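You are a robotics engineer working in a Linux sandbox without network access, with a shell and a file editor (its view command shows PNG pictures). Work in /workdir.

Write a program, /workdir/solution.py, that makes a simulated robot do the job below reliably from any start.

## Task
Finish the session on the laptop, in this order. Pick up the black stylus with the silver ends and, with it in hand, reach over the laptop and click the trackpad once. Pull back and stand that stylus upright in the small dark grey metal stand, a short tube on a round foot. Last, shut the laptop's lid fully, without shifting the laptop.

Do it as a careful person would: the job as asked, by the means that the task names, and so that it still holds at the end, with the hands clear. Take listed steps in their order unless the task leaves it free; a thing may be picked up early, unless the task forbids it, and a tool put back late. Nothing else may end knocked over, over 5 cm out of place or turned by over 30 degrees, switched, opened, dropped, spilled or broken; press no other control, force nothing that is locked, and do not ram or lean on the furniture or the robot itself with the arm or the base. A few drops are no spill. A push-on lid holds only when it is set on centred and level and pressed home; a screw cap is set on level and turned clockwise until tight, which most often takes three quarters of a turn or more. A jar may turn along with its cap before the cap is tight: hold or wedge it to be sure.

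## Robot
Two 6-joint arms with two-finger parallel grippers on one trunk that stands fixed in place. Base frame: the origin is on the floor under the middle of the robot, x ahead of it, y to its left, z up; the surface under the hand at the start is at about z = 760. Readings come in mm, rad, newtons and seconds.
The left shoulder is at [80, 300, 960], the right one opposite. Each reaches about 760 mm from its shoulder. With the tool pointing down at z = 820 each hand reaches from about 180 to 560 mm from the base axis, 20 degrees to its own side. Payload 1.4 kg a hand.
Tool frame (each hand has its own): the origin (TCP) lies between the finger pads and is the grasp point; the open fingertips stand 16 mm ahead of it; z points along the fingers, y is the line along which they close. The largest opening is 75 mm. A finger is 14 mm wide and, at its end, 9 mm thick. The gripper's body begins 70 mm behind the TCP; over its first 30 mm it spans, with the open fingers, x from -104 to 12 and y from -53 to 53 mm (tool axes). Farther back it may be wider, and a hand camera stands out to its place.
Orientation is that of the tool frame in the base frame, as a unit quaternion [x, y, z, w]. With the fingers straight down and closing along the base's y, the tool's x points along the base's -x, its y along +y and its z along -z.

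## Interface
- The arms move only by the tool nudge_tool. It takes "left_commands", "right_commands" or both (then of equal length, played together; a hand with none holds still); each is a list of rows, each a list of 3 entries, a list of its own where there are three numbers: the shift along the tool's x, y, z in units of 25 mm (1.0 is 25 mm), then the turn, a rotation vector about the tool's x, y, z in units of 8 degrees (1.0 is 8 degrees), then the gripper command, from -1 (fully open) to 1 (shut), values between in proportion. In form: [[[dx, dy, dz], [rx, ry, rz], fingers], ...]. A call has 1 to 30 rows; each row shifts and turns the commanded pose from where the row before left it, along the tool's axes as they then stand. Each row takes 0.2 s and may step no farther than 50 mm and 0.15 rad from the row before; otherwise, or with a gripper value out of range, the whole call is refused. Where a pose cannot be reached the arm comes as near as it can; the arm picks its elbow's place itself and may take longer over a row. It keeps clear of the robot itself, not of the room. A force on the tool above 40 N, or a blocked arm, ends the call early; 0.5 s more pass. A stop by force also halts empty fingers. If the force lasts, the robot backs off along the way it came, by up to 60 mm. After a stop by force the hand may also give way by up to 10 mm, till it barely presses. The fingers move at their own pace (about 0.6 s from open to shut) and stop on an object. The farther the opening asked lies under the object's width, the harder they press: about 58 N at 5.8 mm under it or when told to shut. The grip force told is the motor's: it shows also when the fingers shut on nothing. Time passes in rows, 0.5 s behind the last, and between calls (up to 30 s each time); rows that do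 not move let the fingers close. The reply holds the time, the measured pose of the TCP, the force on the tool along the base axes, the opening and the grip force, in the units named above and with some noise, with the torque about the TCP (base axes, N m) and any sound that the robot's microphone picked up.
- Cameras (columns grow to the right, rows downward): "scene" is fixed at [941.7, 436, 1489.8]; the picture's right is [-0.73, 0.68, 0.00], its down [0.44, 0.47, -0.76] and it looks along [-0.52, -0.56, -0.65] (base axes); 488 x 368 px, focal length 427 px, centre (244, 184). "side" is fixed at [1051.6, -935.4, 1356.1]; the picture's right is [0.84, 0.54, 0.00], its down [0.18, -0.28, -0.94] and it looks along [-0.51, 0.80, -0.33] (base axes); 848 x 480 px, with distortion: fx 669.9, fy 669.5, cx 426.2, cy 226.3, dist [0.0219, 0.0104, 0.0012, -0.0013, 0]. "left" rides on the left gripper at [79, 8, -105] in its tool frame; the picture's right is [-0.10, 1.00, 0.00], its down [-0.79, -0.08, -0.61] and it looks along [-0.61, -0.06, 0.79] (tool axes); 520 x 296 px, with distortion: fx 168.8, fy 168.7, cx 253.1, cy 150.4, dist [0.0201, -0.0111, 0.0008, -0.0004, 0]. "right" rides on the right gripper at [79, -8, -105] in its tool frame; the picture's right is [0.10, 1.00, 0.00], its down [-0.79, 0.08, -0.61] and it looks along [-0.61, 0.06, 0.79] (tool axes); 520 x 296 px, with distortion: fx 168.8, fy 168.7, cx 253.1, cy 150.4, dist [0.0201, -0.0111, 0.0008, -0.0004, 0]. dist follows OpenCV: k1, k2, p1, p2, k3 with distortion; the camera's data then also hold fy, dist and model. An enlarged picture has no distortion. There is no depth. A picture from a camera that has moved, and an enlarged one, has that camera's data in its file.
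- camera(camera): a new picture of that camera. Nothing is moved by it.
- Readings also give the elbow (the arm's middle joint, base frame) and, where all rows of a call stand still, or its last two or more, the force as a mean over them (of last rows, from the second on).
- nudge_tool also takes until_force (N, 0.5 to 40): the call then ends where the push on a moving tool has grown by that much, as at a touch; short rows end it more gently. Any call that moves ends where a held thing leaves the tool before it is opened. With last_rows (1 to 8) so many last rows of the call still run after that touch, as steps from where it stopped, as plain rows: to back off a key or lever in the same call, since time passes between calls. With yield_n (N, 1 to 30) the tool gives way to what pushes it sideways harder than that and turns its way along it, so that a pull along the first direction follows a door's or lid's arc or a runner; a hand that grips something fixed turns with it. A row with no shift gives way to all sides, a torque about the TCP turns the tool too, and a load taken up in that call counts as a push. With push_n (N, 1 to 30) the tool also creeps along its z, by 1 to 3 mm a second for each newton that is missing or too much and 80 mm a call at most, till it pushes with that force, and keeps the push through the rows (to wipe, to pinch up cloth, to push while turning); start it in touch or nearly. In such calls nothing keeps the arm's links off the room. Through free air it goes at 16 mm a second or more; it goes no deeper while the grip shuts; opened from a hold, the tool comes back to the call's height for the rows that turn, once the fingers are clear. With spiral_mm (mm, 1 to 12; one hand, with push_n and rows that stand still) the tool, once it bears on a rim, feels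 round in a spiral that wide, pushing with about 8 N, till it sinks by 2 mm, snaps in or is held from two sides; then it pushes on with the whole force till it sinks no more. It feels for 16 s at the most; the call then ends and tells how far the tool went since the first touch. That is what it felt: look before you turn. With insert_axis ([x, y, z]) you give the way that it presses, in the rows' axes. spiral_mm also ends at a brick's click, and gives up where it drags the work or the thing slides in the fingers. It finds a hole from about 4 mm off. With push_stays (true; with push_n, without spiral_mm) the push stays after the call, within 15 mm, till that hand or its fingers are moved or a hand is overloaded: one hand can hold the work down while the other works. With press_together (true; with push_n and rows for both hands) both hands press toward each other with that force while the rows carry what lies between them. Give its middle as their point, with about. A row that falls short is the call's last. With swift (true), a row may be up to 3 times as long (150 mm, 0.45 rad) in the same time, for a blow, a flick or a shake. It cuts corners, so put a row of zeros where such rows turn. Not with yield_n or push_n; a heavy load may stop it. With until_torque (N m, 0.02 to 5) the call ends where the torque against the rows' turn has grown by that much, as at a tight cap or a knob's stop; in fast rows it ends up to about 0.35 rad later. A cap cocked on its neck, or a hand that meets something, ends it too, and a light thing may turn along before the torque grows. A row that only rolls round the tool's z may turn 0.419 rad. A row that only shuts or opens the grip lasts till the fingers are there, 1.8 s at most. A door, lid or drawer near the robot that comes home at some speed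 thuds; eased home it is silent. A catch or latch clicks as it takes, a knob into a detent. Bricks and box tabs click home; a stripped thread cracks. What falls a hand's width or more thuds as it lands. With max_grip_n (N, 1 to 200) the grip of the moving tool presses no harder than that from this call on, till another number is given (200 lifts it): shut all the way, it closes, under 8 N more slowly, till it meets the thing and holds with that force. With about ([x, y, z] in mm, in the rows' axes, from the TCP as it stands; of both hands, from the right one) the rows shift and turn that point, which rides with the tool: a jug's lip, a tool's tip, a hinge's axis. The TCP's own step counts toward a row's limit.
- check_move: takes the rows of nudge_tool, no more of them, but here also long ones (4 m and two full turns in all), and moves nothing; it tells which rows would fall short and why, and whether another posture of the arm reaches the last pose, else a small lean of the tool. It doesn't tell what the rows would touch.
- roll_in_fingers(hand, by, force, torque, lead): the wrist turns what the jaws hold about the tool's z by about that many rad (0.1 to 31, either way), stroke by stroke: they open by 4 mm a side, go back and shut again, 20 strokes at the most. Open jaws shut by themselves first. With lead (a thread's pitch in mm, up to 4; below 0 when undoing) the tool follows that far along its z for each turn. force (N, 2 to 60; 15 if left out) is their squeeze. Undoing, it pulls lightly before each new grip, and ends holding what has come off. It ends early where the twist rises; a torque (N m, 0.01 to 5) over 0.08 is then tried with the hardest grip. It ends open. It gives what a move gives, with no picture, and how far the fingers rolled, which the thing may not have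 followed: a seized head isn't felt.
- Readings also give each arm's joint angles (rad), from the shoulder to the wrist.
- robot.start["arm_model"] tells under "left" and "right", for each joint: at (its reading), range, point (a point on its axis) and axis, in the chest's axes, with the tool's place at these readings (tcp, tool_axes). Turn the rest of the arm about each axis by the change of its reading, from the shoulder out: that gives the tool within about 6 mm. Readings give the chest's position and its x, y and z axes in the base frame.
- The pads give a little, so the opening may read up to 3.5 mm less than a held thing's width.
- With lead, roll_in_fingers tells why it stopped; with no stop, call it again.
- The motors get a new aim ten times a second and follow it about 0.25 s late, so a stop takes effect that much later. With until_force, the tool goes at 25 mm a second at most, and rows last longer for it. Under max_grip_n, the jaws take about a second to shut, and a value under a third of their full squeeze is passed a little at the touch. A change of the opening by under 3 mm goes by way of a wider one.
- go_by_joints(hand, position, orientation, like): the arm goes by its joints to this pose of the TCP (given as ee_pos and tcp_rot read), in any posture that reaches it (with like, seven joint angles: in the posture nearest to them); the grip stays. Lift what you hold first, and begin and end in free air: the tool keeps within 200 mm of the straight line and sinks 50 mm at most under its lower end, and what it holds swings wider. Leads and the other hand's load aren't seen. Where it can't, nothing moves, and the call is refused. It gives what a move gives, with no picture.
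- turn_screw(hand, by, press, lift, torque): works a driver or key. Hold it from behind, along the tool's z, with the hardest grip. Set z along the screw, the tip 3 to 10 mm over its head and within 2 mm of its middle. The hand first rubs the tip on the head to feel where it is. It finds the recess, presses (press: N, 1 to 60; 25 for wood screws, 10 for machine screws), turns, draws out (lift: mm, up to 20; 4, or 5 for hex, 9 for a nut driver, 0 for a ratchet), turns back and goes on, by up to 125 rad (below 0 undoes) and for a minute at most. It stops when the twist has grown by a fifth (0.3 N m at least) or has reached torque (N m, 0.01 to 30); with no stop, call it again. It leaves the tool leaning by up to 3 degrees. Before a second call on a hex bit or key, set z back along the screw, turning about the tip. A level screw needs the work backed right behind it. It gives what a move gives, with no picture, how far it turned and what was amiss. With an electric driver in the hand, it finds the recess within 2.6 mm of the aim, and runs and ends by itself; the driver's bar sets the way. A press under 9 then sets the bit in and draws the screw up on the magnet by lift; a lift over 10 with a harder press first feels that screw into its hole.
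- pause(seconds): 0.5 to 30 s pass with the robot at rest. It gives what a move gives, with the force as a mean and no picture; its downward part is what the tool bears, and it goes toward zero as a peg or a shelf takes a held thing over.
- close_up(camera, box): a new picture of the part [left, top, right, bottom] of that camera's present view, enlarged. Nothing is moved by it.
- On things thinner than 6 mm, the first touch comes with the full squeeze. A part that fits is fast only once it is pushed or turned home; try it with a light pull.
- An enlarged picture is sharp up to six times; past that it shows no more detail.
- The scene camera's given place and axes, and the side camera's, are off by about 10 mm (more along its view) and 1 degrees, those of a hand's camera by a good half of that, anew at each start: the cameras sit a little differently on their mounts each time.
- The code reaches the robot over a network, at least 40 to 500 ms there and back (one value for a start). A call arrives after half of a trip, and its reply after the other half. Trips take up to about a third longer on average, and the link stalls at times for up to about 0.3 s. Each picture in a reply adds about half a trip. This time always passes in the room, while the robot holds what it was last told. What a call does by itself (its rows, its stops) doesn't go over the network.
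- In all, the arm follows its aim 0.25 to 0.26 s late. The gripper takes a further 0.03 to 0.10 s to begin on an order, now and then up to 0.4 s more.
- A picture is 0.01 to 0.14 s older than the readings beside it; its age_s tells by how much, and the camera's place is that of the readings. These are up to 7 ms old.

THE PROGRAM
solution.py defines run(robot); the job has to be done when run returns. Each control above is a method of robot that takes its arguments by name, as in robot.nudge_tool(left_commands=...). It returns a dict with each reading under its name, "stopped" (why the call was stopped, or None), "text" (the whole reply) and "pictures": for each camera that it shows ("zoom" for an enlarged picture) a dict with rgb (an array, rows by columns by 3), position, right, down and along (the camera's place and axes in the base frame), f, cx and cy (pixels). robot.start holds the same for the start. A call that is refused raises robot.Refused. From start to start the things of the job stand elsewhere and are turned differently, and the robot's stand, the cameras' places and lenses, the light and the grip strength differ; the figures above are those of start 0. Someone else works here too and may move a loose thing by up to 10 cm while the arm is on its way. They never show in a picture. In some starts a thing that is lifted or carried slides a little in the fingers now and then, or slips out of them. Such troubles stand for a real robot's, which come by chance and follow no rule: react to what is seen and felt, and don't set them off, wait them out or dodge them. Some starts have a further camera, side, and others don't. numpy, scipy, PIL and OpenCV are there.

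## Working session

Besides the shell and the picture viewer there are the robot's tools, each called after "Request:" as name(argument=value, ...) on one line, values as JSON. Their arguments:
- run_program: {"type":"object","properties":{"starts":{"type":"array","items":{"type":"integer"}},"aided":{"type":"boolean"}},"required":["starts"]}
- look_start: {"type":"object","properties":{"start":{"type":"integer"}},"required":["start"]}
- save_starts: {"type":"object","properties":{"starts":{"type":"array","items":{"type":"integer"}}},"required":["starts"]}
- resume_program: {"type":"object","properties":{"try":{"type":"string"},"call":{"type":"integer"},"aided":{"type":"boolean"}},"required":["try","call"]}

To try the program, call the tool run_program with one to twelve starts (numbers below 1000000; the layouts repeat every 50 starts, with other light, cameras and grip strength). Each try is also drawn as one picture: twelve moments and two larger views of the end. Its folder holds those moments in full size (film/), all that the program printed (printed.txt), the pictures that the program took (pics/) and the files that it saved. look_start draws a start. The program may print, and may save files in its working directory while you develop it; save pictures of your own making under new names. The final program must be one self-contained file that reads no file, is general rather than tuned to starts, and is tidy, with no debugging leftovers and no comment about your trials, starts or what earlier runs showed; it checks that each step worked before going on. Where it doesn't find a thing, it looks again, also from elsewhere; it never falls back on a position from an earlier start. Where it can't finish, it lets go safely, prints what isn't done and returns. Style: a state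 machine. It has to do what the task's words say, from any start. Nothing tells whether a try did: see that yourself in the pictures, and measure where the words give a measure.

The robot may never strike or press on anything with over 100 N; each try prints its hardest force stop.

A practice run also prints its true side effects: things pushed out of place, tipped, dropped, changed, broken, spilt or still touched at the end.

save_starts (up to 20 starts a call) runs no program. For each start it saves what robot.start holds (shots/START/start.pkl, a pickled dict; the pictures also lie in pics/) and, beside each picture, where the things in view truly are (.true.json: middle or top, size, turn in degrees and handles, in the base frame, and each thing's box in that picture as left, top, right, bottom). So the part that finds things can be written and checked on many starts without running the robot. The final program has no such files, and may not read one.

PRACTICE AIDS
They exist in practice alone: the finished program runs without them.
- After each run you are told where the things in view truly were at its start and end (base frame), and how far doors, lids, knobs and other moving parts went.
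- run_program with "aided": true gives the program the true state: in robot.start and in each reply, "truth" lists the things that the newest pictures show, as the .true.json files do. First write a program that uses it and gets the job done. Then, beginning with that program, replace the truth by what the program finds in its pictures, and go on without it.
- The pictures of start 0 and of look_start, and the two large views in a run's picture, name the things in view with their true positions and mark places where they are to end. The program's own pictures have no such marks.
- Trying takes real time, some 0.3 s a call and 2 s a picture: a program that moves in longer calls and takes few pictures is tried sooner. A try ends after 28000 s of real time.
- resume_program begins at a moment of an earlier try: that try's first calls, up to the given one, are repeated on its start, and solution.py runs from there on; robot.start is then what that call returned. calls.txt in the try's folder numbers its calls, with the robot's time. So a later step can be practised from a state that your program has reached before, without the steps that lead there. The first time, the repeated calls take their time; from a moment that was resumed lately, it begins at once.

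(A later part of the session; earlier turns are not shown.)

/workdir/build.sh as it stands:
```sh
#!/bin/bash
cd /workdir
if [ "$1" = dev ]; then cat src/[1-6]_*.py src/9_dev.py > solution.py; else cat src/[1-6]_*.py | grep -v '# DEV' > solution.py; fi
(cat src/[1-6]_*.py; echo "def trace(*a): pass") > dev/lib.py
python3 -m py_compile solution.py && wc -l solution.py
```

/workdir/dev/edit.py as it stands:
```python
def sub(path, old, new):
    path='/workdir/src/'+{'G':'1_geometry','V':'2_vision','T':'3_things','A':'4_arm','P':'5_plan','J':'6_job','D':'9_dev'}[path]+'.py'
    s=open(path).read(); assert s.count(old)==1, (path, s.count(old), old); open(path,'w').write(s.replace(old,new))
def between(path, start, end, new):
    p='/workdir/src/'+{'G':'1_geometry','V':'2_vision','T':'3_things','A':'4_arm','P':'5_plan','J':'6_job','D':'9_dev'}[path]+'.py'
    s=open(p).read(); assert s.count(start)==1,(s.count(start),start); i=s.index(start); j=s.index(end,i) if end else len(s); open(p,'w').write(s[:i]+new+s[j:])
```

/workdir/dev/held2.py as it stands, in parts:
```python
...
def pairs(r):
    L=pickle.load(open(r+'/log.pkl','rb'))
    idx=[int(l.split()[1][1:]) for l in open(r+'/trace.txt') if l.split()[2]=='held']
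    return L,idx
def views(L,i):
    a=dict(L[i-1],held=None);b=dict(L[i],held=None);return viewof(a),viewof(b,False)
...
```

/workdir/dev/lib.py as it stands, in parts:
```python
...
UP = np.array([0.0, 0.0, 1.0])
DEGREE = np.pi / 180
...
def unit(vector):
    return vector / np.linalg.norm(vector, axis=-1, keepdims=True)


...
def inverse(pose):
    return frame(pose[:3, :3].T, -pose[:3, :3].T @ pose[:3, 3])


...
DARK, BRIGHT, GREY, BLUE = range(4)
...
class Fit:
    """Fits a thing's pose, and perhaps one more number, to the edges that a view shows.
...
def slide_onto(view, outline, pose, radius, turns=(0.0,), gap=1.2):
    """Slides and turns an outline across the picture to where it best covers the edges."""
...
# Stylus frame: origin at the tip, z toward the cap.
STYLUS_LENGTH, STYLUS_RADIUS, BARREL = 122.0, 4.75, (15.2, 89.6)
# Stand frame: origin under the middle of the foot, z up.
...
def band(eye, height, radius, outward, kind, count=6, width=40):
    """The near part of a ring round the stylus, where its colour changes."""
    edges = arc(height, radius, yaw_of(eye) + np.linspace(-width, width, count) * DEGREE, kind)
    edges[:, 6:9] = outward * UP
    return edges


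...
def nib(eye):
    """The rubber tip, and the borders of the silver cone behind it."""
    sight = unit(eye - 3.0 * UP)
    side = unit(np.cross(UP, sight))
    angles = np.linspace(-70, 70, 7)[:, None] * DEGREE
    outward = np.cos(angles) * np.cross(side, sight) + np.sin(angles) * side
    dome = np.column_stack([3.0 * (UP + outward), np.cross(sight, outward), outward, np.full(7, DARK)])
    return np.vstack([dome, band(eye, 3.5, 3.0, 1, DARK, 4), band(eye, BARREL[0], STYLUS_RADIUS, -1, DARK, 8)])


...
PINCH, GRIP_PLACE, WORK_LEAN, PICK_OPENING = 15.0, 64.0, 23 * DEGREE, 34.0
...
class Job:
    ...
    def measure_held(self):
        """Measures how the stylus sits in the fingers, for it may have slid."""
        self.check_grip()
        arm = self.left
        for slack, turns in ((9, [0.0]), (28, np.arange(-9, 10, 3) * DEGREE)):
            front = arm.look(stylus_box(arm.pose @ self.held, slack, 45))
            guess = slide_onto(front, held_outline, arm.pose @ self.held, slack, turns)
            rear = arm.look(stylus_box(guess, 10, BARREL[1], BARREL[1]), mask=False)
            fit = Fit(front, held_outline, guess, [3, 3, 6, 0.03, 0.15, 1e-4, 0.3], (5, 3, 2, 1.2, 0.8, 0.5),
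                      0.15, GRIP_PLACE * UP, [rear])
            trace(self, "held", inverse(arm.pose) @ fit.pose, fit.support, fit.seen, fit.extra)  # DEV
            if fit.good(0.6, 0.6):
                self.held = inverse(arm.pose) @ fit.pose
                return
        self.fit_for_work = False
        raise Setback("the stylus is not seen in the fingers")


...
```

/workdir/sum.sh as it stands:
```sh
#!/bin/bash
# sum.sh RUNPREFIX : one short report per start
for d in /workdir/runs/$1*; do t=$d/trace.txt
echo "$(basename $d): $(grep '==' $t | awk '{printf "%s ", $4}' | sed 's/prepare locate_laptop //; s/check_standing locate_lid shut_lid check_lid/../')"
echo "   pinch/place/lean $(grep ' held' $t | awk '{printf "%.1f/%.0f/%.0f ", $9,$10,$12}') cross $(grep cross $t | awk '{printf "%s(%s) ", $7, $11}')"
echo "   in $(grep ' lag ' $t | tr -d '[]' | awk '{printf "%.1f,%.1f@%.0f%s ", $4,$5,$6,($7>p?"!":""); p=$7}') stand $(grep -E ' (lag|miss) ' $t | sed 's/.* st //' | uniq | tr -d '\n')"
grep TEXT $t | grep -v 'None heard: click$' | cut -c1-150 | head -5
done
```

```bash
cd /workdir/dev; cat held_view.py | head -40; cat > held3.py <<'E'
from held2 import *
import itertools
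def trial(R,B,NB,bl):
    lib.STYLUS_RADIUS=R; lib.BARREL=B
    def nib(eye):
        sight = unit(eye - 3.0 * UP); side = unit(np.cross(UP, sight))
        angles = np.linspace(-70, 70, 7)[:, None] * DEGREE
        outward = np.cos(angles) * np.cross(side, sight) + np.sin(angles) * side
        dome = np.column_stack([3.0 * (UP + outward), np.cross(sight, outward), outward, np.full(7, DARK)])
        return np.vstack([dome, band(eye, NB, 3.0, 1, DARK, 4), band(eye, B[0], R, -1, DARK, 8)])
    lib.nib=nib
    for r in ('021_start13','021_start14','021_start15'):
        L,idx=D[r];out=[]
        for i,(front,rear) in zip(idx,V[r]):
            T=L[i]['T'];g=slide_onto(front,lib.held_outline,T@L[i]['held'],9)
            f=Fit(front,lib.held_outline,g,[3,3,6,.03,.15,1e-4,.3],(5,3,2,1.2,.8,.5),bl,GRIP_PLACE*UP,[rear]);h=inverse(T)@f.pose
            out.append('%.1f/%.0f/%.0f(%.2f,%.2f)'%(h[2,3]-h[0,3]/h[0,2]*h[2,2],-h[0,3]/h[0,2],np.degrees(np.arctan2(-h[2,2],-h[0,2])),f.extra,f.support))
        print('  ',r,*out[:6])
D={r:pairs('/workdir/runs/'+r) for r in ('021_start13','021_start14','021_start15')}
V={r:[views(D[r][0],i) for i in D[r][1]] for r in D}
for a in ((4.75,(15.2,89.6),3.5,.15),(4.75,(15.3,88.6),3.1,.15),(4.65,(15.3,88.6),3.1,.1),(4.7,(15.3,88.3),3.1,.1)):
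    print(a);trial(*a)
E
python3 held3.py; cd ..; ./sum.sh 021 | cut -c1-260
```

```text
import sys
from common import *
tiles=grid
from lib import *
def draw(fit,s=1.0):
    view,seen,found,normals,miss,strength=fit.dev
    im=np.ascontiguousarray(np.clip(view.rgb,0,255).astype(np.uint8)); im=cv2.resize(im,None,fx=s,fy=s,interpolation=cv2.INTER_CUBIC)
    for p,n,m,st,ok in zip(found,normals,miss,strength,seen):
        if not ok: continue
        cv2.circle(im,tuple(np.round((p-.5)*s*16).astype(int).tolist()),24,(0,255,0) if st>.5 else (255,0,0),-1,cv2.LINE_AA,4)
        cv2.circle(im,tuple(np.round((p+m*n-.5)*s*16).astype(int).tolist()),14,(255,255,0),-1,cv2.LINE_AA,4)
    return im
def getlog(r): return pickle.load(open(sorted(glob.glob(f'/workdir/runs/*{r}'))[-1]+'/log.pkl','rb'))
def viewof(l,mask=True):
    class A(Arm):
        def __init__(s): s.mount=l['mount'];s.opening=l['open']
        pose=l['T']
    v=A().view_of(l['pic'],mask)
    if l['held'] is not None and mask: v.hide(stylus_box(l['T']@l['held'],STYLUS_RADIUS+1.5))
    return v
def deskof(l):
    d=Desk();vars(d).update(l['desk']);return d
def tru(l):
    t=l['truth'];sd=t.get('stylus stand',{});return t.get('stylus'),np.array([*sd.get('top',sd.get('centre',[0,0]))[:2],760.])
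(4.75, (15.2, 89.6), 3.5, 0.15)
   021_start13 19.3/63/23(0.16,1.00) 21.6/62/24(0.20,0.88) 23.5/61/26(0.17,1.00) 26.6/59/29(0.16,1.00) 26.9/59/28(0.15,1.00)
   021_start14 18.2/64/22(0.11,0.99) 18.2/63/21(0.19,0.83) 18.2/64/22(0.17,0.99) 18.3/64/22(0.17,1.00) 18.2/64/22(0.17,1.00)
   021_start15 18.6/64/22(0.19,1.00) 18.4/64/22(0.27,0.80) 18.5/64/22(0.27,1.00) 18.5/64/22(0.27,1.00) 18.5/64/22(0.27,1.00)
(4.75, (15.3, 88.6), 3.1, 0.15)
   021_start13 16.9/64/25(0.13,0.96) 19.5/62/26(0.14,0.86) 21.0/62/28(0.16,1.00) 23.8/60/30(0.16,1.00) 24.1/60/30(0.15,1.00)
   021_start14 15.8/64/24(0.14,0.92) 17.8/64/23(0.10,0.81) 16.1/64/23(0.15,0.99) 16.1/64/23(0.15,1.00) 16.1/64/23(0.15,1.00)
   021_start15 16.3/65/24(0.22,0.93) 17.9/64/23(0.18,0.78) 16.3/65/24(0.28,0.92) 16.3/65/23(0.28,0.92) 16.4/65/24(0.27,0.92)
(4.65, (15.3, 88.6), 3.1, 0.1)
   021_start13 17.3/63/25(0.04,1.00) 19.6/62/26(0.07,0.89) 21.2/62/28(0.07,1.00) 24.0/60/30(0.07,1.00) 24.3/60/30(0.06,1.00)
   021_start14 16.2/64/24(0.01,0.99) 17.8/64/23(0.04,0.81) 16.4/64/23(0.05,0.99) 16.4/64/23(0.05,1.00) 16.4/64/23(0.05,1.00)
   021_start15 16.8/65/24(0.08,1.00) 18.0/64/23(0.13,0.78) 16.7/65/24(0.15,1.00) 16.8/65/24(0.15,1.00) 16.8/65/24(0.15,1.00)
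(4.7, (15.3, 88.3), 3.1, 0.1)
   021_start13 16.5/64/25(0.09,1.00) 18.9/63/26(0.10,0.87) 20.4/62/28(0.12,1.00) 23.2/61/31(0.11,1.00) 23.5/60/30(0.11,1.00)
   021_start14 15.3/64/24(0.10,0.92) 17.2/64/23(0.07,0.81) 15.6/64/24(0.10,0.99) 15.6/64/24(0.10,1.00) 15.6/64/24(0.10,1.00)
   021_start15 15.9/65/24(0.17,0.93) 17.4/65/23(0.15,0.78) 16.0/65/24(0.21,1.00) 16.0/65/24(0.21,1.00) 16.0/65/24(0.21,1.00)
021_start13: search pick_up lay_down pick_up click stow .. 
   pinch/place/lean 19.3/63/23 21.6/62/24 23.5/61/26 26.6/59/29 26.9/59/28  cross 3.98(0.77) 2.73(0.91) 
   in -0.8,-0.6@4 -1.2,-0.0@-1 -0.9,-1.0@-5 0.4,-0.5@-10 0.6,-0.7@-13 1.0,-0.9@-16 0.9,-0.4@-18 0.6,-0.4@-21 1.0,-0.2@-23 1.3,-1.6@-23! -0.2,-0.1@-26 -0.5,0.2@-28 -0.8,0.3@-31 -0.5,0.4@-35 -0.5,-0.0@-39  stand [460.0 159.0][458.0 160.0][457.0 160.0]
021_start14: search pick_up click stow .. 
   pinch/place/lean 18.2/64/22 18.2/63/21 18.2/64/22 18.3/64/22 18.2/64/22  cross 1.88(0.67) 2.24(0.82) 
   in 0.3,-0.6@4 -0.8,-0.7@-2 -0.5,-0.5@-7 0.2,-0.8@-13 1.3,-0.5@-18 0.1,-0.8@-22 0.3,-1.1@-26 0.5,0.5@-30 0.7,0.6@-34 0.3,0.4@-36  stand [524.0 197.0]
021_start15: search pick_up lay_down pick_up click stow .. 
   pinch/place/lean 18.6/64/22 18.4/64/22 18.5/64/22 18.5/64/22 18.5/64/22  cross 1.50(0.97) 1.59(0.98) 
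   in -0.1,-1.0@3 -0.2,-0.8@-2 0.4,-1.0@-8 -0.6,-0.6@-13 0.7,-0.7@-18 2.3,-2.2@-19! 1.8,-2.0@-19! 1.7,-1.5@-20! -1.7,0.9@-25 -2.3,0.7@-30 -2.9,0.7@-39  stand [527.0 175.0][528.0 174.0][527.0 175.0][526.0 175.0]
```

```bash
cd /workdir/dev; python3 - <<'E'
from edit import *
sub('T','122.0, 4.75, (15.2, 89.6)','122.0, 4.65, (15.3, 88.6)')
sub('T','band(eye, 3.5, 3.0, 1, DARK, 4)','band(eye, 3.1, 3.0, 1, DARK, 4)')
sub('J','0.15, GRIP_PLACE * UP, [rear])','0.08, GRIP_PLACE * UP, [rear])')
E
cd ..; ./build.sh dev; cd dev; python3 mock.py 7 | tail -3
```

```text
1445 solution.py
Done.
```

Request:
run_program(starts=[17,19,20,21,22,23,24,25], aided=true)

```text
start 17: the program ran to its end; ended at 212 s after 100 calls; force stops 0; side effects: none; picture: runs/022_start17/film.png
truly, at the start (base frame, mm): stylus middle [519.0, 266.0, 765.0], turned 78.0 degrees; trackpad middle [435.0, -100.0, 768.0], slid to -0.0 (shut 0.0, open 1.0); stylus stand top [621.0, 196.0, 768.0], turned -168.0 degrees; laptop lid middle [627.0, -100.0, 880.0], turned to 95.7 degrees (shut 0.0, open 105.0); right arrow key middle [492.0, -229.0, 771.0], slid to -0.0 (shut 0.0, open 1.0); down arrow key middle [492.0, -210.0, 771.0], slid to -0.0 (shut 0.0, open 1.0); right shift key middle [516.0, -217.0, 771.0], slid to -0.0 (shut 0.0, open 1.0); enter key middle [535.0, -221.0, 772.0], slid to -0.0 (shut 0.0, open 1.0); right ctrl key middle [497.0, -171.0, 771.0], slid to -0.0 (shut 0.0, open 1.0); slash key middle [516.0, -186.0, 771.0], slid to -0.0 (shut 0.0, open 1.0); memory card middle [562.0, -258.0, 769.0], turned 0.0 degrees; backslash key middle [554.0, -229.0, 772.0], slid to -0.0 (shut 0.0, open 1.0); quote key middle [535.0, -195.0, 772.0], slid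 to -0.0 (shut 0.0, open 1.0); full stop key middle [516.0, -167.0, 771.0], slid to -0.0 (shut 0.0, open 1.0); menu key middle [497.0, -152.0, 771.0], slid to -0.0 (shut 0.0, open 1.0); right bracket key middle [554.0, -210.0, 772.0], slid to -0.0 (shut 0.0, open 1.0)
truly, at the end (base frame, mm): stylus middle [623.0, 197.0, 829.0], turned -6.0 degrees; trackpad middle [435.0, -100.0, 768.0], slid to -0.0 (shut 0.0, open 1.0); stylus stand top [620.0, 195.0, 768.0], turned -168.0 degrees; laptop lid middle [498.0, -100.0, 774.0], turned to -0.0 degrees (shut 0.0, open 105.0); down arrow key middle [492.0, -210.0, 771.0], slid to -0.0 (shut 0.0, open 1.0); left arrow key middle [492.0, -190.0, 771.0], slid to -0.0 (shut 0.0, open 1.0); right shift key middle [516.0, -217.0, 771.0], slid to -0.0 (shut 0.0, open 1.0); right ctrl key middle [497.0, -171.0, 771.0], slid to -0.0 (shut 0.0, open 1.0); enter key middle [535.0, -221.0, 772.0], slid to -0.0 (shut 0.0, open 1.0); slash key middle [516.0, -186.0, 771.0], slid to -0.0 (shut 0.0, open 1.0); memory card middle [561.0, -258.0, 769.0], turned 0.0 degrees; menu key middle [497.0, -152.0, 771.0], slid to -0.0 (shut 0.0, open 1.0); quote key middle [535.0, -195.0, 772.0], slid to -0.0 (shut 0.0, open 1.0); full stop key middle [516.0, -167.0, 771.0], slid to -0.0 (shut 0.0, open 1.0); right bracket key middle [554.0, -210.0, 772.0], slid to -0.0 (shut 0.0, open 1.0); semicolon key middle [535.0, -176.0, 772.0], slid to -0.0 (shut 0.0, open 1.0)
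truly, parts that move: trackpad slides from 0 (shut) to 1 (open) mm: -0 at the start, -0 to 0.6 on the way, -0 at the end; laptop lid turns from 0 (shut) to 105 (open) degrees: 95.7 at the start, -0 to 95.7 on the way, -0 at the end; right arrow key slides from 0 (shut) to 1 (open) mm: -0 at the start, -0 to -0 on the way, -0 at the end; down arrow key slides from 0 (shut) to 1 (open) mm: -0 at the start, -0 to -0 on the way, -0 at the end; right shift key slides from 0 (shut) to 1 (open) mm: -0 at the start, -0 to -0 on the way, -0 at the end; enter key slides from 0 (shut) to 1 (open) mm: -0 at the start, -0 to -0 on the way, -0 at the end; right ctrl key slides from 0 (shut) to 1 (open) mm: -0 at the start, -0 to -0 on the way, -0 at the end; slash key slides from 0 (shut) to 1 (open) mm: -0 at the start, -0 to -0 on the way, -0 at the end
Done.

start 19: the program ran to its end; ended at 156 s after 93 calls; force stops 0; side effects: none; picture: runs/022_start19/film.png
truly, at the start (base frame, mm): stylus middle [386.0, 176.0, 765.0], turned -108.0 degrees; trackpad middle [485.0, -100.0, 768.0], slid to -0.0 (shut 0.0, open 1.0); stylus stand top [581.0, 249.0, 768.0], turned 140.0 degrees; laptop lid middle [677.0, -100.0, 880.0], turned to 95.7 degrees (shut 0.0, open 105.0); right arrow key middle [542.0, -229.0, 771.0], slid to -0.0 (shut 0.0, open 1.0); down arrow key middle [542.0, -210.0, 771.0], slid to -0.0 (shut 0.0, open 1.0); up arrow key middle [551.0, -210.0, 771.0], slid to -0.0 (shut 0.0, open 1.0); left arrow key middle [542.0, -190.0, 771.0], slid to -0.0 (shut 0.0, open 1.0); stylus stand middle [581.0, 249.0, 785.0], turned 140.0 degrees; right shift key middle [566.0, -217.0, 771.0], slid to -0.0 (shut 0.0, open 1.0); right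 ctrl key middle [547.0, -171.0, 771.0], slid to -0.0 (shut 0.0, open 1.0); enter key middle [585.0, -221.0, 772.0], slid to -0.0 (shut 0.0, open 1.0); slash key middle [566.0, -186.0, 771.0], slid to -0.0 (shut 0.0, open 1.0); menu key middle [547.0, -152.0, 771.0], slid to -0.0 (shut 0.0, open 1.0); quote key middle [585.0, -195.0, 772.0], slid to -0.0 (shut 0.0, open 1.0); full stop key middle [566.0, -167.0, 771.0], slid to -0.0 (shut 0.0, open 1.0)
truly, at the end (base frame, mm): stylus middle [584.0, 251.0, 829.0], turned -2.0 degrees; trackpad middle [485.0, -100.0, 768.0], slid to -0.0 (shut 0.0, open 1.0); stylus stand top [581.0, 249.0, 768.0], turned 140.0 degrees; laptop lid middle [548.0, -100.0, 774.0], turned to -0.0 degrees (shut 0.0, open 105.0); stylus stand middle [581.0, 249.0, 785.0], turned 140.0 degrees; left arrow key middle [542.0, -190.0, 771.0], slid to -0.0 (shut 0.0, open 1.0); right shift key middle [566.0, -217.0, 771.0], slid to -0.0 (shut 0.0, open 1.0); right ctrl key middle [547.0, -171.0, 771.0], slid to -0.0 (shut 0.0, open 1.0); slash key middle [566.0, -186.0, 771.0], slid to -0.0 (shut 0.0, open 1.0); enter key middle [585.0, -221.0, 772.0], slid to -0.0 (shut 0.0, open 1.0); menu key middle [547.0, -152.0, 771.0], slid to -0.0 (shut 0.0, open 1.0); full stop key middle [566.0, -167.0, 771.0], slid to -0.0 (shut 0.0, open 1.0); quote key middle [585.0, -195.0, 772.0], slid to -0.0 (shut 0.0, open 1.0); backslash key middle [604.0, -229.0, 772.0], slid to -0.0 (shut 0.0, open 1.0); right alt key middle [547.0, -133.0, 771.0], slid to -0.0 (shut 0.0, open 1.0); memory card middle [611.0, -258.0, 769.0], turned 0.0 degrees
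truly, parts that move: trackpad slides from 0 (shut) to 1 (open) mm: -0 at the start, -0 to 0.6 on the way, -0 at the end; laptop lid turns from 0 (shut) to 105 (open) degrees: 95.7 at the start, -0 to 95.7 on the way, -0 at the end; right arrow key slides from 0 (shut) to 1 (open) mm: -0 at the start, -0 to -0 on the way, -0 at the end; down arrow key slides from 0 (shut) to 1 (open) mm: -0 at the start, -0 to -0 on the way, -0 at the end; up arrow key slides from 0 (shut) to 1 (open) mm: -0 at the start, -0 to -0 on the way, -0 at the end; left arrow key slides from 0 (shut) to 1 (open) mm: -0 at the start, -0 to -0 on the way, -0 at the end; right shift key slides from 0 (shut) to 1 (open) mm: -0 at the start, -0 to -0 on the way, -0 at the end; right ctrl key slides from 0 (shut) to 1 (open) mm: -0 at the start, -0 to -0 on the way, -0 at the end
Done.

start 20: the program ran to its end; ended at 185 s after 101 calls; force stops 0; side effects: none; picture: runs/022_start20/film.png
truly, at the start (base frame, mm): stylus middle [404.0, 291.0, 765.0], turned 108.0 degrees; trackpad middle [435.0, -100.0, 768.0], slid to -0.0 (shut 0.0, open 1.0); stylus stand top [524.0, 239.0, 768.0], turned 32.0 degrees; laptop lid middle [627.0, -100.0, 880.0], turned to 95.7 degrees (shut 0.0, open 105.0); stylus stand middle [524.0, 239.0, 785.0], turned 32.0 degrees; right shift key middle [516.0, -217.0, 771.0], slid to -0.0 (shut 0.0, open 1.0); left arrow key middle [492.0, -190.0, 771.0], slid to -0.0 (shut 0.0, open 1.0); enter key middle [535.0, -221.0, 772.0], slid to -0.0 (shut 0.0, open 1.0); right ctrl key middle [497.0, -171.0, 771.0], slid to -0.0 (shut 0.0, open 1.0); slash key middle [516.0, -186.0, 771.0], slid to -0.0 (shut 0.0, open 1.0); memory card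 middle [562.0, -258.0, 769.0], turned 0.0 degrees; backslash key middle [554.0, -229.0, 772.0], slid to -0.0 (shut 0.0, open 1.0); quote key middle [535.0, -195.0, 772.0], slid to -0.0 (shut 0.0, open 1.0); menu key middle [497.0, -152.0, 771.0], slid to -0.0 (shut 0.0, open 1.0); full stop key middle [516.0, -167.0, 771.0], slid to -0.0 (shut 0.0, open 1.0); right bracket key middle [554.0, -210.0, 772.0], slid to -0.0 (shut 0.0, open 1.0)
truly, at the end (base frame, mm): stylus middle [526.0, 240.0, 829.0], turned -7.0 degrees; trackpad middle [435.0, -100.0, 768.0], slid to -0.0 (shut 0.0, open 1.0); stylus stand top [523.0, 238.0, 768.0], turned 32.0 degrees; laptop lid middle [498.0, -100.0, 774.0], turned to -0.0 degrees (shut 0.0, open 105.0); left arrow key middle [492.0, -190.0, 771.0], slid to -0.0 (shut 0.0, open 1.0); right shift key middle [516.0, -217.0, 771.0], slid to -0.0 (shut 0.0, open 1.0); stylus stand middle [523.0, 238.0, 785.0], turned 32.0 degrees; enter key middle [535.0, -221.0, 772.0], slid to -0.0 (shut 0.0, open 1.0); right ctrl key middle [497.0, -171.0, 771.0], slid to -0.0 (shut 0.0, open 1.0); slash key middle [516.0, -186.0, 771.0], slid to -0.0 (shut 0.0, open 1.0); memory card middle [561.0, -258.0, 769.0], turned 0.0 degrees; quote key middle [535.0, -195.0, 772.0], slid to -0.0 (shut 0.0, open 1.0); menu key middle [497.0, -152.0, 771.0], slid to -0.0 (shut 0.0, open 1.0); full stop key middle [516.0, -167.0, 771.0], slid to -0.0 (shut 0.0, open 1.0); semicolon key middle [535.0, -176.0, 772.0], slid to -0.0 (shut 0.0, open 1.0); right alt key middle [497.0, -133.0, 771.0], slid to -0.0 (shut 0.0, open 1.0)
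truly, parts that move: trackpad slides from 0 (shut) to 1 (open) mm: -0 at the start, -0 to 0.6 on the way, -0 at the end; laptop lid turns from 0 (shut) to 105 (open) degrees: 95.7 at the start, -0 to 95.7 on the way, -0 at the end; right shift key slides from 0 (shut) to 1 (open) mm: -0 at the start, -0 to -0 on the way, -0 at the end; left arrow key slides from 0 (shut) to 1 (open) mm: -0 at the start, -0 to -0 on the way, -0 at the end; enter key slides from 0 (shut) to 1 (open) mm: -0 at the start, -0 to -0 on the way, -0 at the end; right ctrl key slides from 0 (shut) to 1 (open) mm: -0 at the start, -0 to -0 on the way, -0 at the end; slash key slides from 0 (shut) to 1 (open) mm: -0 at the start, -0 to -0 on the way, -0 at the end; backslash key slides from 0 (shut) to 1 (open) mm: -0 at the start, -0 to -0 on the way, -0 at the end
Done.

start 21: the program ran to its end; ended at 197 s after 130 calls; force stops 0; side effects: none; picture: runs/022_start21/film.png
truly, at the start (base frame, mm): stylus middle [483.0, 159.0, 765.0], turned 14.0 degrees; trackpad middle [435.0, -50.0, 768.0], slid to -0.0 (shut 0.0, open 1.0); stylus stand top [543.0, 309.0, 768.0], turned 77.0 degrees; laptop lid middle [627.0, -50.0, 880.0], turned to 95.7 degrees (shut 0.0, open 105.0); stylus stand middle [543.0, 309.0, 785.0], turned 77.0 degrees; down arrow key middle [492.0, -160.0, 771.0], slid to -0.0 (shut 0.0, open 1.0); right shift key middle [516.0, -167.0, 771.0], slid to -0.0 (shut 0.0, open 1.0); enter key middle [535.0, -171.0, 772.0], slid to -0.0 (shut 0.0, open 1.0); memory card middle [562.0, -208.0, 769.0], turned 0.0 degrees; backslash key middle [554.0, -179.0, 772.0], slid to -0.0 (shut 0.0, open 1.0); slash key middle [516.0, -136.0, 771.0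], slid to -0.0 (shut 0.0, open 1.0); right ctrl key middle [497.0, -121.0, 771.0], slid to -0.0 (shut 0.0, open 1.0); quote key middle [535.0, -145.0, 772.0], slid to -0.0 (shut 0.0, open 1.0); right bracket key middle [554.0, -160.0, 772.0], slid to -0.0 (shut 0.0, open 1.0); backspace key middle [574.0, -174.0, 773.0], slid to -0.0 (shut 0.0, open 1.0); full stop key middle [516.0, -117.0, 771.0], slid to -0.0 (shut 0.0, open 1.0)
truly, at the end (base frame, mm): stylus middle [540.0, 307.0, 829.0], turned -116.0 degrees; trackpad middle [435.0, -50.0, 768.0], slid to -0.0 (shut 0.0, open 1.0); stylus stand top [541.0, 308.0, 768.0], turned 76.0 degrees; laptop lid middle [498.0, -50.0, 774.0], turned to -0.0 degrees (shut 0.0, open 105.0); stylus stand middle [541.0, 308.0, 785.0], turned 76.0 degrees; right arrow key middle [492.0, -179.0, 771.0], slid to -0.0 (shut 0.0, open 1.0); down arrow key middle [492.0, -160.0, 771.0], slid to -0.0 (shut 0.0, open 1.0); up arrow key middle [501.0, -160.0, 771.0], slid to -0.0 (shut 0.0, open 1.0); right shift key middle [516.0, -167.0, 771.0], slid to -0.0 (shut 0.0, open 1.0); left arrow key middle [492.0, -140.0, 771.0], slid to -0.0 (shut 0.0, open 1.0); enter key middle [535.0, -171.0, 772.0], slid to -0.0 (shut 0.0, open 1.0); memory card middle [561.0, -208.0, 769.0], turned 0.0 degrees; right ctrl key middle [497.0, -121.0, 771.0], slid to -0.0 (shut 0.0, open 1.0); backslash key middle [554.0, -179.0, 772.0], slid to -0.0 (shut 0.0, open 1.0); slash key middle [516.0, -136.0, 771.0], slid to -0.0 (shut 0.0, open 1.0); quote key middle [535.0, -145.0, 772.0], slid to -0.0 (shut 0.0, open 1.0)
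truly, parts that move: trackpad slides from 0 (shut) to 1 (open) mm: -0 at the start, -0 to 0.6 on the way, -0 at the end; laptop lid turns from 0 (shut) to 105 (open) degrees: 95.7 at the start, -0 to 95.7 on the way, -0 at the end; down arrow key slides from 0 (shut) to 1 (open) mm: -0 at the start, -0 to -0 on the way, -0 at the end; right shift key slides from 0 (shut) to 1 (open) mm: -0 at the start, -0 to -0 on the way, -0 at the end; enter key slides from 0 (shut) to 1 (open) mm: -0 at the start, -0 to -0 on the way, -0 at the end; backslash key slides from 0 (shut) to 1 (open) mm: -0 at the start, -0 to -0 on the way, -0 at the end; slash key slides from 0 (shut) to 1 (open) mm: -0 at the start, -0 to -0 on the way, -0 at the end; right ctrl key slides from 0 (shut) to 1 (open) mm: -0 at the start, -0 to -0 on the way, -0 at the end
Done.

start 22: the program ran to its end; ended at 216 s after 142 calls; force stops 1, the hardest at 40 N; side effects: none; picture: runs/022_start22/film.png
truly, at the start (base frame, mm): stylus middle [411.0, 108.0, 765.0], turned 4.0 degrees; trackpad middle [435.0, -150.0, 768.0], slid to -0.0 (shut 0.0, open 1.0); stylus stand top [505.0, 167.0, 768.0], turned 57.0 degrees; laptop lid middle [627.0, -150.0, 880.0], turned to 95.7 degrees (shut 0.0, open 105.0); right arrow key middle [492.0, -279.0, 771.0], slid to -0.0 (shut 0.0, open 1.0); down arrow key middle [492.0, -260.0, 771.0], slid to -0.0 (shut 0.0, open 1.0); left arrow key middle [492.0, -240.0, 771.0], slid to -0.0 (shut 0.0, open 1.0); right shift key middle [516.0, -267.0, 771.0], slid to -0.0 (shut 0.0, open 1.0); right ctrl key middle [497.0, -221.0, 771.0], slid to -0.0 (shut 0.0, open 1.0); slash key middle [516.0, -236.0, 771.0], slid to -0.0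 (shut 0.0, open 1.0); menu key middle [497.0, -202.0, 771.0], slid to -0.0 (shut 0.0, open 1.0); enter key middle [535.0, -271.0, 772.0], slid to -0.0 (shut 0.0, open 1.0); full stop key middle [516.0, -217.0, 771.0], slid to -0.0 (shut 0.0, open 1.0); quote key middle [535.0, -245.0, 772.0], slid to -0.0 (shut 0.0, open 1.0); right alt key middle [497.0, -183.0, 771.0], slid to -0.0 (shut 0.0, open 1.0); semicolon key middle [535.0, -226.0, 772.0], slid to -0.0 (shut 0.0, open 1.0)
truly, at the end (base frame, mm): stylus middle [507.0, 167.0, 829.0], turned 46.0 degrees; trackpad middle [435.0, -150.0, 768.0], slid to -0.0 (shut 0.0, open 1.0); stylus stand top [504.0, 167.0, 768.0], turned 57.0 degrees; laptop lid middle [498.0, -150.0, 774.0], turned to -0.0 degrees (shut 0.0, open 105.0); down arrow key middle [492.0, -260.0, 771.0], slid to -0.0 (shut 0.0, open 1.0); up arrow key middle [501.0, -260.0, 771.0], slid to -0.0 (shut 0.0, open 1.0); left arrow key middle [492.0, -240.0, 771.0], slid to -0.0 (shut 0.0, open 1.0); right shift key middle [516.0, -267.0, 771.0], slid to -0.0 (shut 0.0, open 1.0); right ctrl key middle [497.0, -221.0, 771.0], slid to -0.0 (shut 0.0, open 1.0); slash key middle [516.0, -236.0, 771.0], slid to -0.0 (shut 0.0, open 1.0); enter key middle [535.0, -271.0, 772.0], slid to -0.0 (shut 0.0, open 1.0); menu key middle [497.0, -202.0, 771.0], slid to -0.0 (shut 0.0, open 1.0); full stop key middle [516.0, -217.0, 771.0], slid to -0.0 (shut 0.0, open 1.0); quote key middle [535.0, -245.0, 772.0], slid to -0.0 (shut 0.0, open 1.0); right alt key middle [497.0, -183.0, 771.0], slid to -0.0 (shut 0.0, open 1.0); backslash key middle [554.0, -279.0, 772.0], slid to -0.0 (shut 0.0, open 1.0)
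truly, parts that move: trackpad slides from 0 (shut) to 1 (open) mm: -0 at the start, -0 to 0.6 on the way, -0 at the end; laptop lid turns from 0 (shut) to 105 (open) degrees: 95.7 at the start, -0 to 95.7 on the way, -0 at the end; right arrow key slides from 0 (shut) to 1 (open) mm: -0 at the start, -0 to -0 on the way, -0 at the end; down arrow key slides from 0 (shut) to 1 (open) mm: -0 at the start, -0 to -0 on the way, -0 at the end; left arrow key slides from 0 (shut) to 1 (open) mm: -0 at the start, -0 to -0 on the way, -0 at the end; right shift key slides from 0 (shut) to 1 (open) mm: -0 at the start, -0 to -0 on the way, -0 at the end; right ctrl key slides from 0 (shut) to 1 (open) mm: -0 at the start, -0 to -0 on the way, -0 at the end; slash key slides from 0 (shut) to 1 (open) mm: -0 at the start, -0 to -0 on the way, -0 at the end
pick_up: stopped in row 1 (left hand): the force on the tool passed its limit at 40 N (the readings are from after the stop); the commanded pose is now the measured one
Done.

start 23: the program ran to its end; ended at 173 s after 102 calls; force stops 0; side effects: none; picture: runs/022_start23/film.png
truly, at the start (base frame, mm): stylus middle [537.0, 113.0, 765.0], turned -119.0 degrees; trackpad middle [435.0, -150.0, 768.0], slid to -0.0 (shut 0.0, open 1.0); stylus stand top [663.0, 78.0, 768.0], turned 148.0 degrees; laptop lid middle [627.0, -150.0, 880.0], turned to 95.7 degrees (shut 0.0, open 105.0); right arrow key middle [492.0, -279.0, 771.0], slid to -0.0 (shut 0.0, open 1.0); down arrow key middle [492.0, -260.0, 771.0], slid to -0.0 (shut 0.0, open 1.0); right shift key middle [516.0, -267.0, 771.0], slid to -0.0 (shut 0.0, open 1.0); right ctrl key middle [497.0, -221.0, 771.0], slid to -0.0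 (shut 0.0, open 1.0); slash key middle [516.0, -236.0, 771.0], slid to -0.0 (shut 0.0, open 1.0); enter key middle [535.0, -271.0, 772.0], slid to -0.0 (shut 0.0, open 1.0); menu key middle [497.0, -202.0, 771.0], slid to -0.0 (shut 0.0, open 1.0); full stop key middle [516.0, -217.0, 771.0], slid to -0.0 (shut 0.0, open 1.0); quote key middle [535.0, -245.0, 772.0], slid to -0.0 (shut 0.0, open 1.0); right alt key middle [497.0, -183.0, 771.0], slid to -0.0 (shut 0.0, open 1.0); semicolon key middle [535.0, -226.0, 772.0], slid to -0.0 (shut 0.0, open 1.0); backslash key middle [554.0, -279.0, 772.0], slid to -0.0 (shut 0.0, open 1.0)
truly, at the end (base frame, mm): stylus middle [664.0, 77.0, 829.0], turned -67.0 degrees; trackpad middle [435.0, -150.0, 768.0], slid to -0.0 (shut 0.0, open 1.0); stylus stand top [662.0, 77.0, 768.0], turned 148.0 degrees; laptop lid middle [498.0, -150.0, 774.0], turned to -0.0 degrees (shut 0.0, open 105.0); down arrow key middle [492.0, -260.0, 771.0], slid to -0.0 (shut 0.0, open 1.0); left arrow key middle [492.0, -240.0, 771.0], slid to -0.0 (shut 0.0, open 1.0); right shift key middle [516.0, -267.0, 771.0], slid to -0.0 (shut 0.0, open 1.0); right ctrl key middle [497.0, -221.0, 771.0], slid to -0.0 (shut 0.0, open 1.0); slash key middle [516.0, -236.0, 771.0], slid to -0.0 (shut 0.0, open 1.0); menu key middle [497.0, -202.0, 771.0], slid to -0.0 (shut 0.0, open 1.0); enter key middle [535.0, -271.0, 772.0], slid to -0.0 (shut 0.0, open 1.0); full stop key middle [516.0, -217.0, 771.0], slid to -0.0 (shut 0.0, open 1.0); right alt key middle [497.0, -183.0, 771.0], slid to -0.0 (shut 0.0, open 1.0); quote key middle [535.0, -245.0, 772.0], slid to -0.0 (shut 0.0, open 1.0); comma key middle [516.0, -198.0, 771.0], slid to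 -0.0 (shut 0.0, open 1.0); semicolon key middle [535.0, -226.0, 772.0], slid to -0.0 (shut 0.0, open 1.0)
truly, parts that move: trackpad slides from 0 (shut) to 1 (open) mm: -0 at the start, -0 to 0.6 on the way, -0 at the end; laptop lid turns from 0 (shut) to 105 (open) degrees: 95.7 at the start, -0 to 95.7 on the way, -0 at the end; right arrow key slides from 0 (shut) to 1 (open) mm: -0 at the start, -0 to -0 on the way, -0 at the end; down arrow key slides from 0 (shut) to 1 (open) mm: -0 at the start, -0 to -0 on the way, -0 at the end; right shift key slides from 0 (shut) to 1 (open) mm: -0 at the start, -0 to -0 on the way, -0 at the end; right ctrl key slides from 0 (shut) to 1 (open) mm: -0 at the start, -0 to -0 on the way, -0 at the end; slash key slides from 0 (shut) to 1 (open) mm: -0 at the start, -0 to -0 on the way, -0 at the end; enter key slides from 0 (shut) to 1 (open) mm: -0 at the start, -0 to -0 on the way, -0 at the end
Done.

start 24: the program ran to its end; ended at 203 s after 125 calls; force stops 0; side effects: none; picture: runs/022_start24/film.png
truly, at the start (base frame, mm): stylus middle [550.0, 220.0, 765.0], turned -166.0 degrees; trackpad middle [435.0, -100.0, 768.0], slid to -0.0 (shut 0.0, open 1.0); stylus stand top [716.0, 213.0, 768.0], turned 103.0 degrees; laptop lid middle [627.0, -100.0, 880.0], turned to 95.7 degrees (shut 0.0, open 105.0); right arrow key middle [492.0, -229.0, 771.0], slid to -0.0 (shut 0.0, open 1.0); right shift key middle [516.0, -217.0, 771.0], slid to -0.0 (shut 0.0, open 1.0); enter key middle [535.0, -221.0, 772.0], slid to -0.0 (shut 0.0, open 1.0); right ctrl key middle [497.0, -171.0, 771.0], slid to -0.0 (shut 0.0, open 1.0); slash key middle [516.0, -186.0, 771.0], slid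 to -0.0 (shut 0.0, open 1.0); memory card middle [562.0, -258.0, 769.0], turned 0.0 degrees; backslash key middle [554.0, -229.0, 772.0], slid to -0.0 (shut 0.0, open 1.0); quote key middle [535.0, -195.0, 772.0], slid to -0.0 (shut 0.0, open 1.0); full stop key middle [516.0, -167.0, 771.0], slid to -0.0 (shut 0.0, open 1.0); menu key middle [497.0, -152.0, 771.0], slid to -0.0 (shut 0.0, open 1.0); right bracket key middle [554.0, -210.0, 772.0], slid to -0.0 (shut 0.0, open 1.0); semicolon key middle [535.0, -176.0, 772.0], slid to -0.0 (shut 0.0, open 1.0)
truly, at the end (base frame, mm): stylus middle [719.0, 215.0, 829.0], turned 1.0 degrees; trackpad middle [435.0, -100.0, 768.0], slid to -0.0 (shut 0.0, open 1.0); stylus stand top [716.0, 213.0, 768.0], turned 103.0 degrees; laptop lid middle [498.0, -100.0, 774.0], turned to -0.0 degrees (shut 0.0, open 105.0); down arrow key middle [492.0, -210.0, 771.0], slid to -0.0 (shut 0.0, open 1.0); left arrow key middle [492.0, -190.0, 771.0], slid to -0.0 (shut 0.0, open 1.0); right shift key middle [516.0, -217.0, 771.0], slid to -0.0 (shut 0.0, open 1.0); enter key middle [535.0, -221.0, 772.0], slid to -0.0 (shut 0.0, open 1.0); right ctrl key middle [497.0, -171.0, 771.0], slid to -0.0 (shut 0.0, open 1.0); slash key middle [516.0, -186.0, 771.0], slid to -0.0 (shut 0.0, open 1.0); memory card middle [561.0, -258.0, 769.0], turned 0.0 degrees; backslash key middle [554.0, -229.0, 772.0], slid to -0.0 (shut 0.0, open 1.0); quote key middle [535.0, -195.0, 772.0], slid to -0.0 (shut 0.0, open 1.0); menu key middle [497.0, -152.0, 771.0], slid to -0.0 (shut 0.0, open 1.0); full stop key middle [516.0, -167.0, 771.0], slid to -0.0 (shut 0.0, open 1.0); right bracket key middle [554.0, -210.0, 772.0], slid to -0.0 (shut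 0.0, open 1.0)
truly, parts that move: trackpad slides from 0 (shut) to 1 (open) mm: -0 at the start, -0 to 0.6 on the way, -0 at the end; laptop lid turns from 0 (shut) to 105 (open) degrees: 95.7 at the start, -0 to 95.7 on the way, -0 at the end; right arrow key slides from 0 (shut) to 1 (open) mm: -0 at the start, -0 to -0 on the way, -0 at the end; right shift key slides from 0 (shut) to 1 (open) mm: -0 at the start, -0 to -0 on the way, -0 at the end; enter key slides from 0 (shut) to 1 (open) mm: -0 at the start, -0 to -0 on the way, -0 at the end; right ctrl key slides from 0 (shut) to 1 (open) mm: -0 at the start, -0 to -0 on the way, -0 at the end; slash key slides from 0 (shut) to 1 (open) mm: -0 at the start, -0 to -0 on the way, -0 at the end; backslash key slides from 0 (shut) to 1 (open) mm: -0 at the start, -0 to -0 on the way, -0 at the end
Done.

start 25: the program ran to its end; ended at 231 s after 123 calls; force stops 1, the hardest at 40 N; side effects: none; picture: runs/022_start25/film.png
truly, at the start (base frame, mm): stylus middle [369.0, 355.0, 765.0], turned 159.0 degrees; trackpad middle [435.0, -50.0, 768.0], slid to -0.0 (shut 0.0, open 1.0); stylus stand top [635.0, 255.0, 768.0], turned -145.0 degrees; laptop lid middle [627.0, -50.0, 880.0], turned to 95.7 degrees (shut 0.0, open 105.0); right arrow key middle [492.0, -179.0, 771.0], slid to -0.0 (shut 0.0, open 1.0); down arrow key middle [492.0, -160.0, 771.0], slid to -0.0 (shut 0.0, open 1.0); right shift key middle [516.0, -167.0, 771.0], slid to -0.0 (shut 0.0, open 1.0); left arrow key middle [492.0, -140.0, 771.0], slid to -0.0 (shut 0.0, open 1.0); enter key middle [535.0, -171.0, 772.0], slid to -0.0 (shut 0.0, open 1.0); memory card middle [562.0, -208.0, 769.0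], turned 0.0 degrees; backslash key middle [554.0, -179.0, 772.0], slid to -0.0 (shut 0.0, open 1.0); slash key middle [516.0, -136.0, 771.0], slid to -0.0 (shut 0.0, open 1.0); right ctrl key middle [497.0, -121.0, 771.0], slid to -0.0 (shut 0.0, open 1.0); quote key middle [535.0, -145.0, 772.0], slid to -0.0 (shut 0.0, open 1.0); right bracket key middle [554.0, -160.0, 772.0], slid to -0.0 (shut 0.0, open 1.0); backspace key middle [574.0, -174.0, 773.0], slid to -0.0 (shut 0.0, open 1.0)
truly, at the end (base frame, mm): stylus middle [632.0, 255.0, 829.0], turned -133.0 degrees; trackpad middle [435.0, -50.0, 768.0], slid to -0.0 (shut 0.0, open 1.0); stylus stand top [634.0, 255.0, 768.0], turned -145.0 degrees; laptop lid middle [498.0, -50.0, 774.0], turned to -0.0 degrees (shut 0.0, open 105.0); right arrow key middle [492.0, -179.0, 771.0], slid to -0.0 (shut 0.0, open 1.0); down arrow key middle [492.0, -160.0, 771.0], slid to -0.0 (shut 0.0, open 1.0); up arrow key middle [501.0, -160.0, 771.0], slid to -0.0 (shut 0.0, open 1.0); right shift key middle [516.0, -167.0, 771.0], slid to -0.0 (shut 0.0, open 1.0); left arrow key middle [492.0, -140.0, 771.0], slid to -0.0 (shut 0.0, open 1.0); enter key middle [535.0, -171.0, 772.0], slid to -0.0 (shut 0.0, open 1.0); right ctrl key middle [497.0, -121.0, 771.0], slid to -0.0 (shut 0.0, open 1.0); memory card middle [561.0, -208.0, 769.0], turned 0.0 degrees; slash key middle [516.0, -136.0, 771.0], slid to -0.0 (shut 0.0, open 1.0); backslash key middle [554.0, -179.0, 772.0], slid to -0.0 (shut 0.0, open 1.0); quote key middle [535.0, -145.0, 772.0], slid to -0.0 (shut 0.0, open 1.0); menu key middle [497.0, -102.0, 771.0], slid to -0.0 (shut 0.0, open 1.0)
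truly, parts that move: trackpad slides from 0 (shut) to 1 (open) mm: -0 at the start, -0 to 0.6 on the way, -0 at the end; laptop lid turns from 0 (shut) to 105 (open) degrees: 95.7 at the start, -0 to 95.7 on the way, -0 at the end; right arrow key slides from 0 (shut) to 1 (open) mm: -0 at the start, -0 to -0 on the way, -0 at the end; down arrow key slides from 0 (shut) to 1 (open) mm: -0 at the start, -0 to -0 on the way, -0 at the end; right shift key slides from 0 (shut) to 1 (open) mm: -0 at the start, -0 to -0 on the way, -0 at the end; left arrow key slides from 0 (shut) to 1 (open) mm: -0 at the start, -0 to -0 on the way, -0 at the end; enter key slides from 0 (shut) to 1 (open) mm: -0 at the start, -0 to -0 on the way, -0 at the end; backslash key slides from 0 (shut) to 1 (open) mm: -0 at the start, -0 to -0 on the way, -0 at the end
lay_down: stopped in row 1 (left hand): the force on the tool passed its limit at 40 N (the readings are from after the stop); the commanded pose is now the measured one
Done.
```

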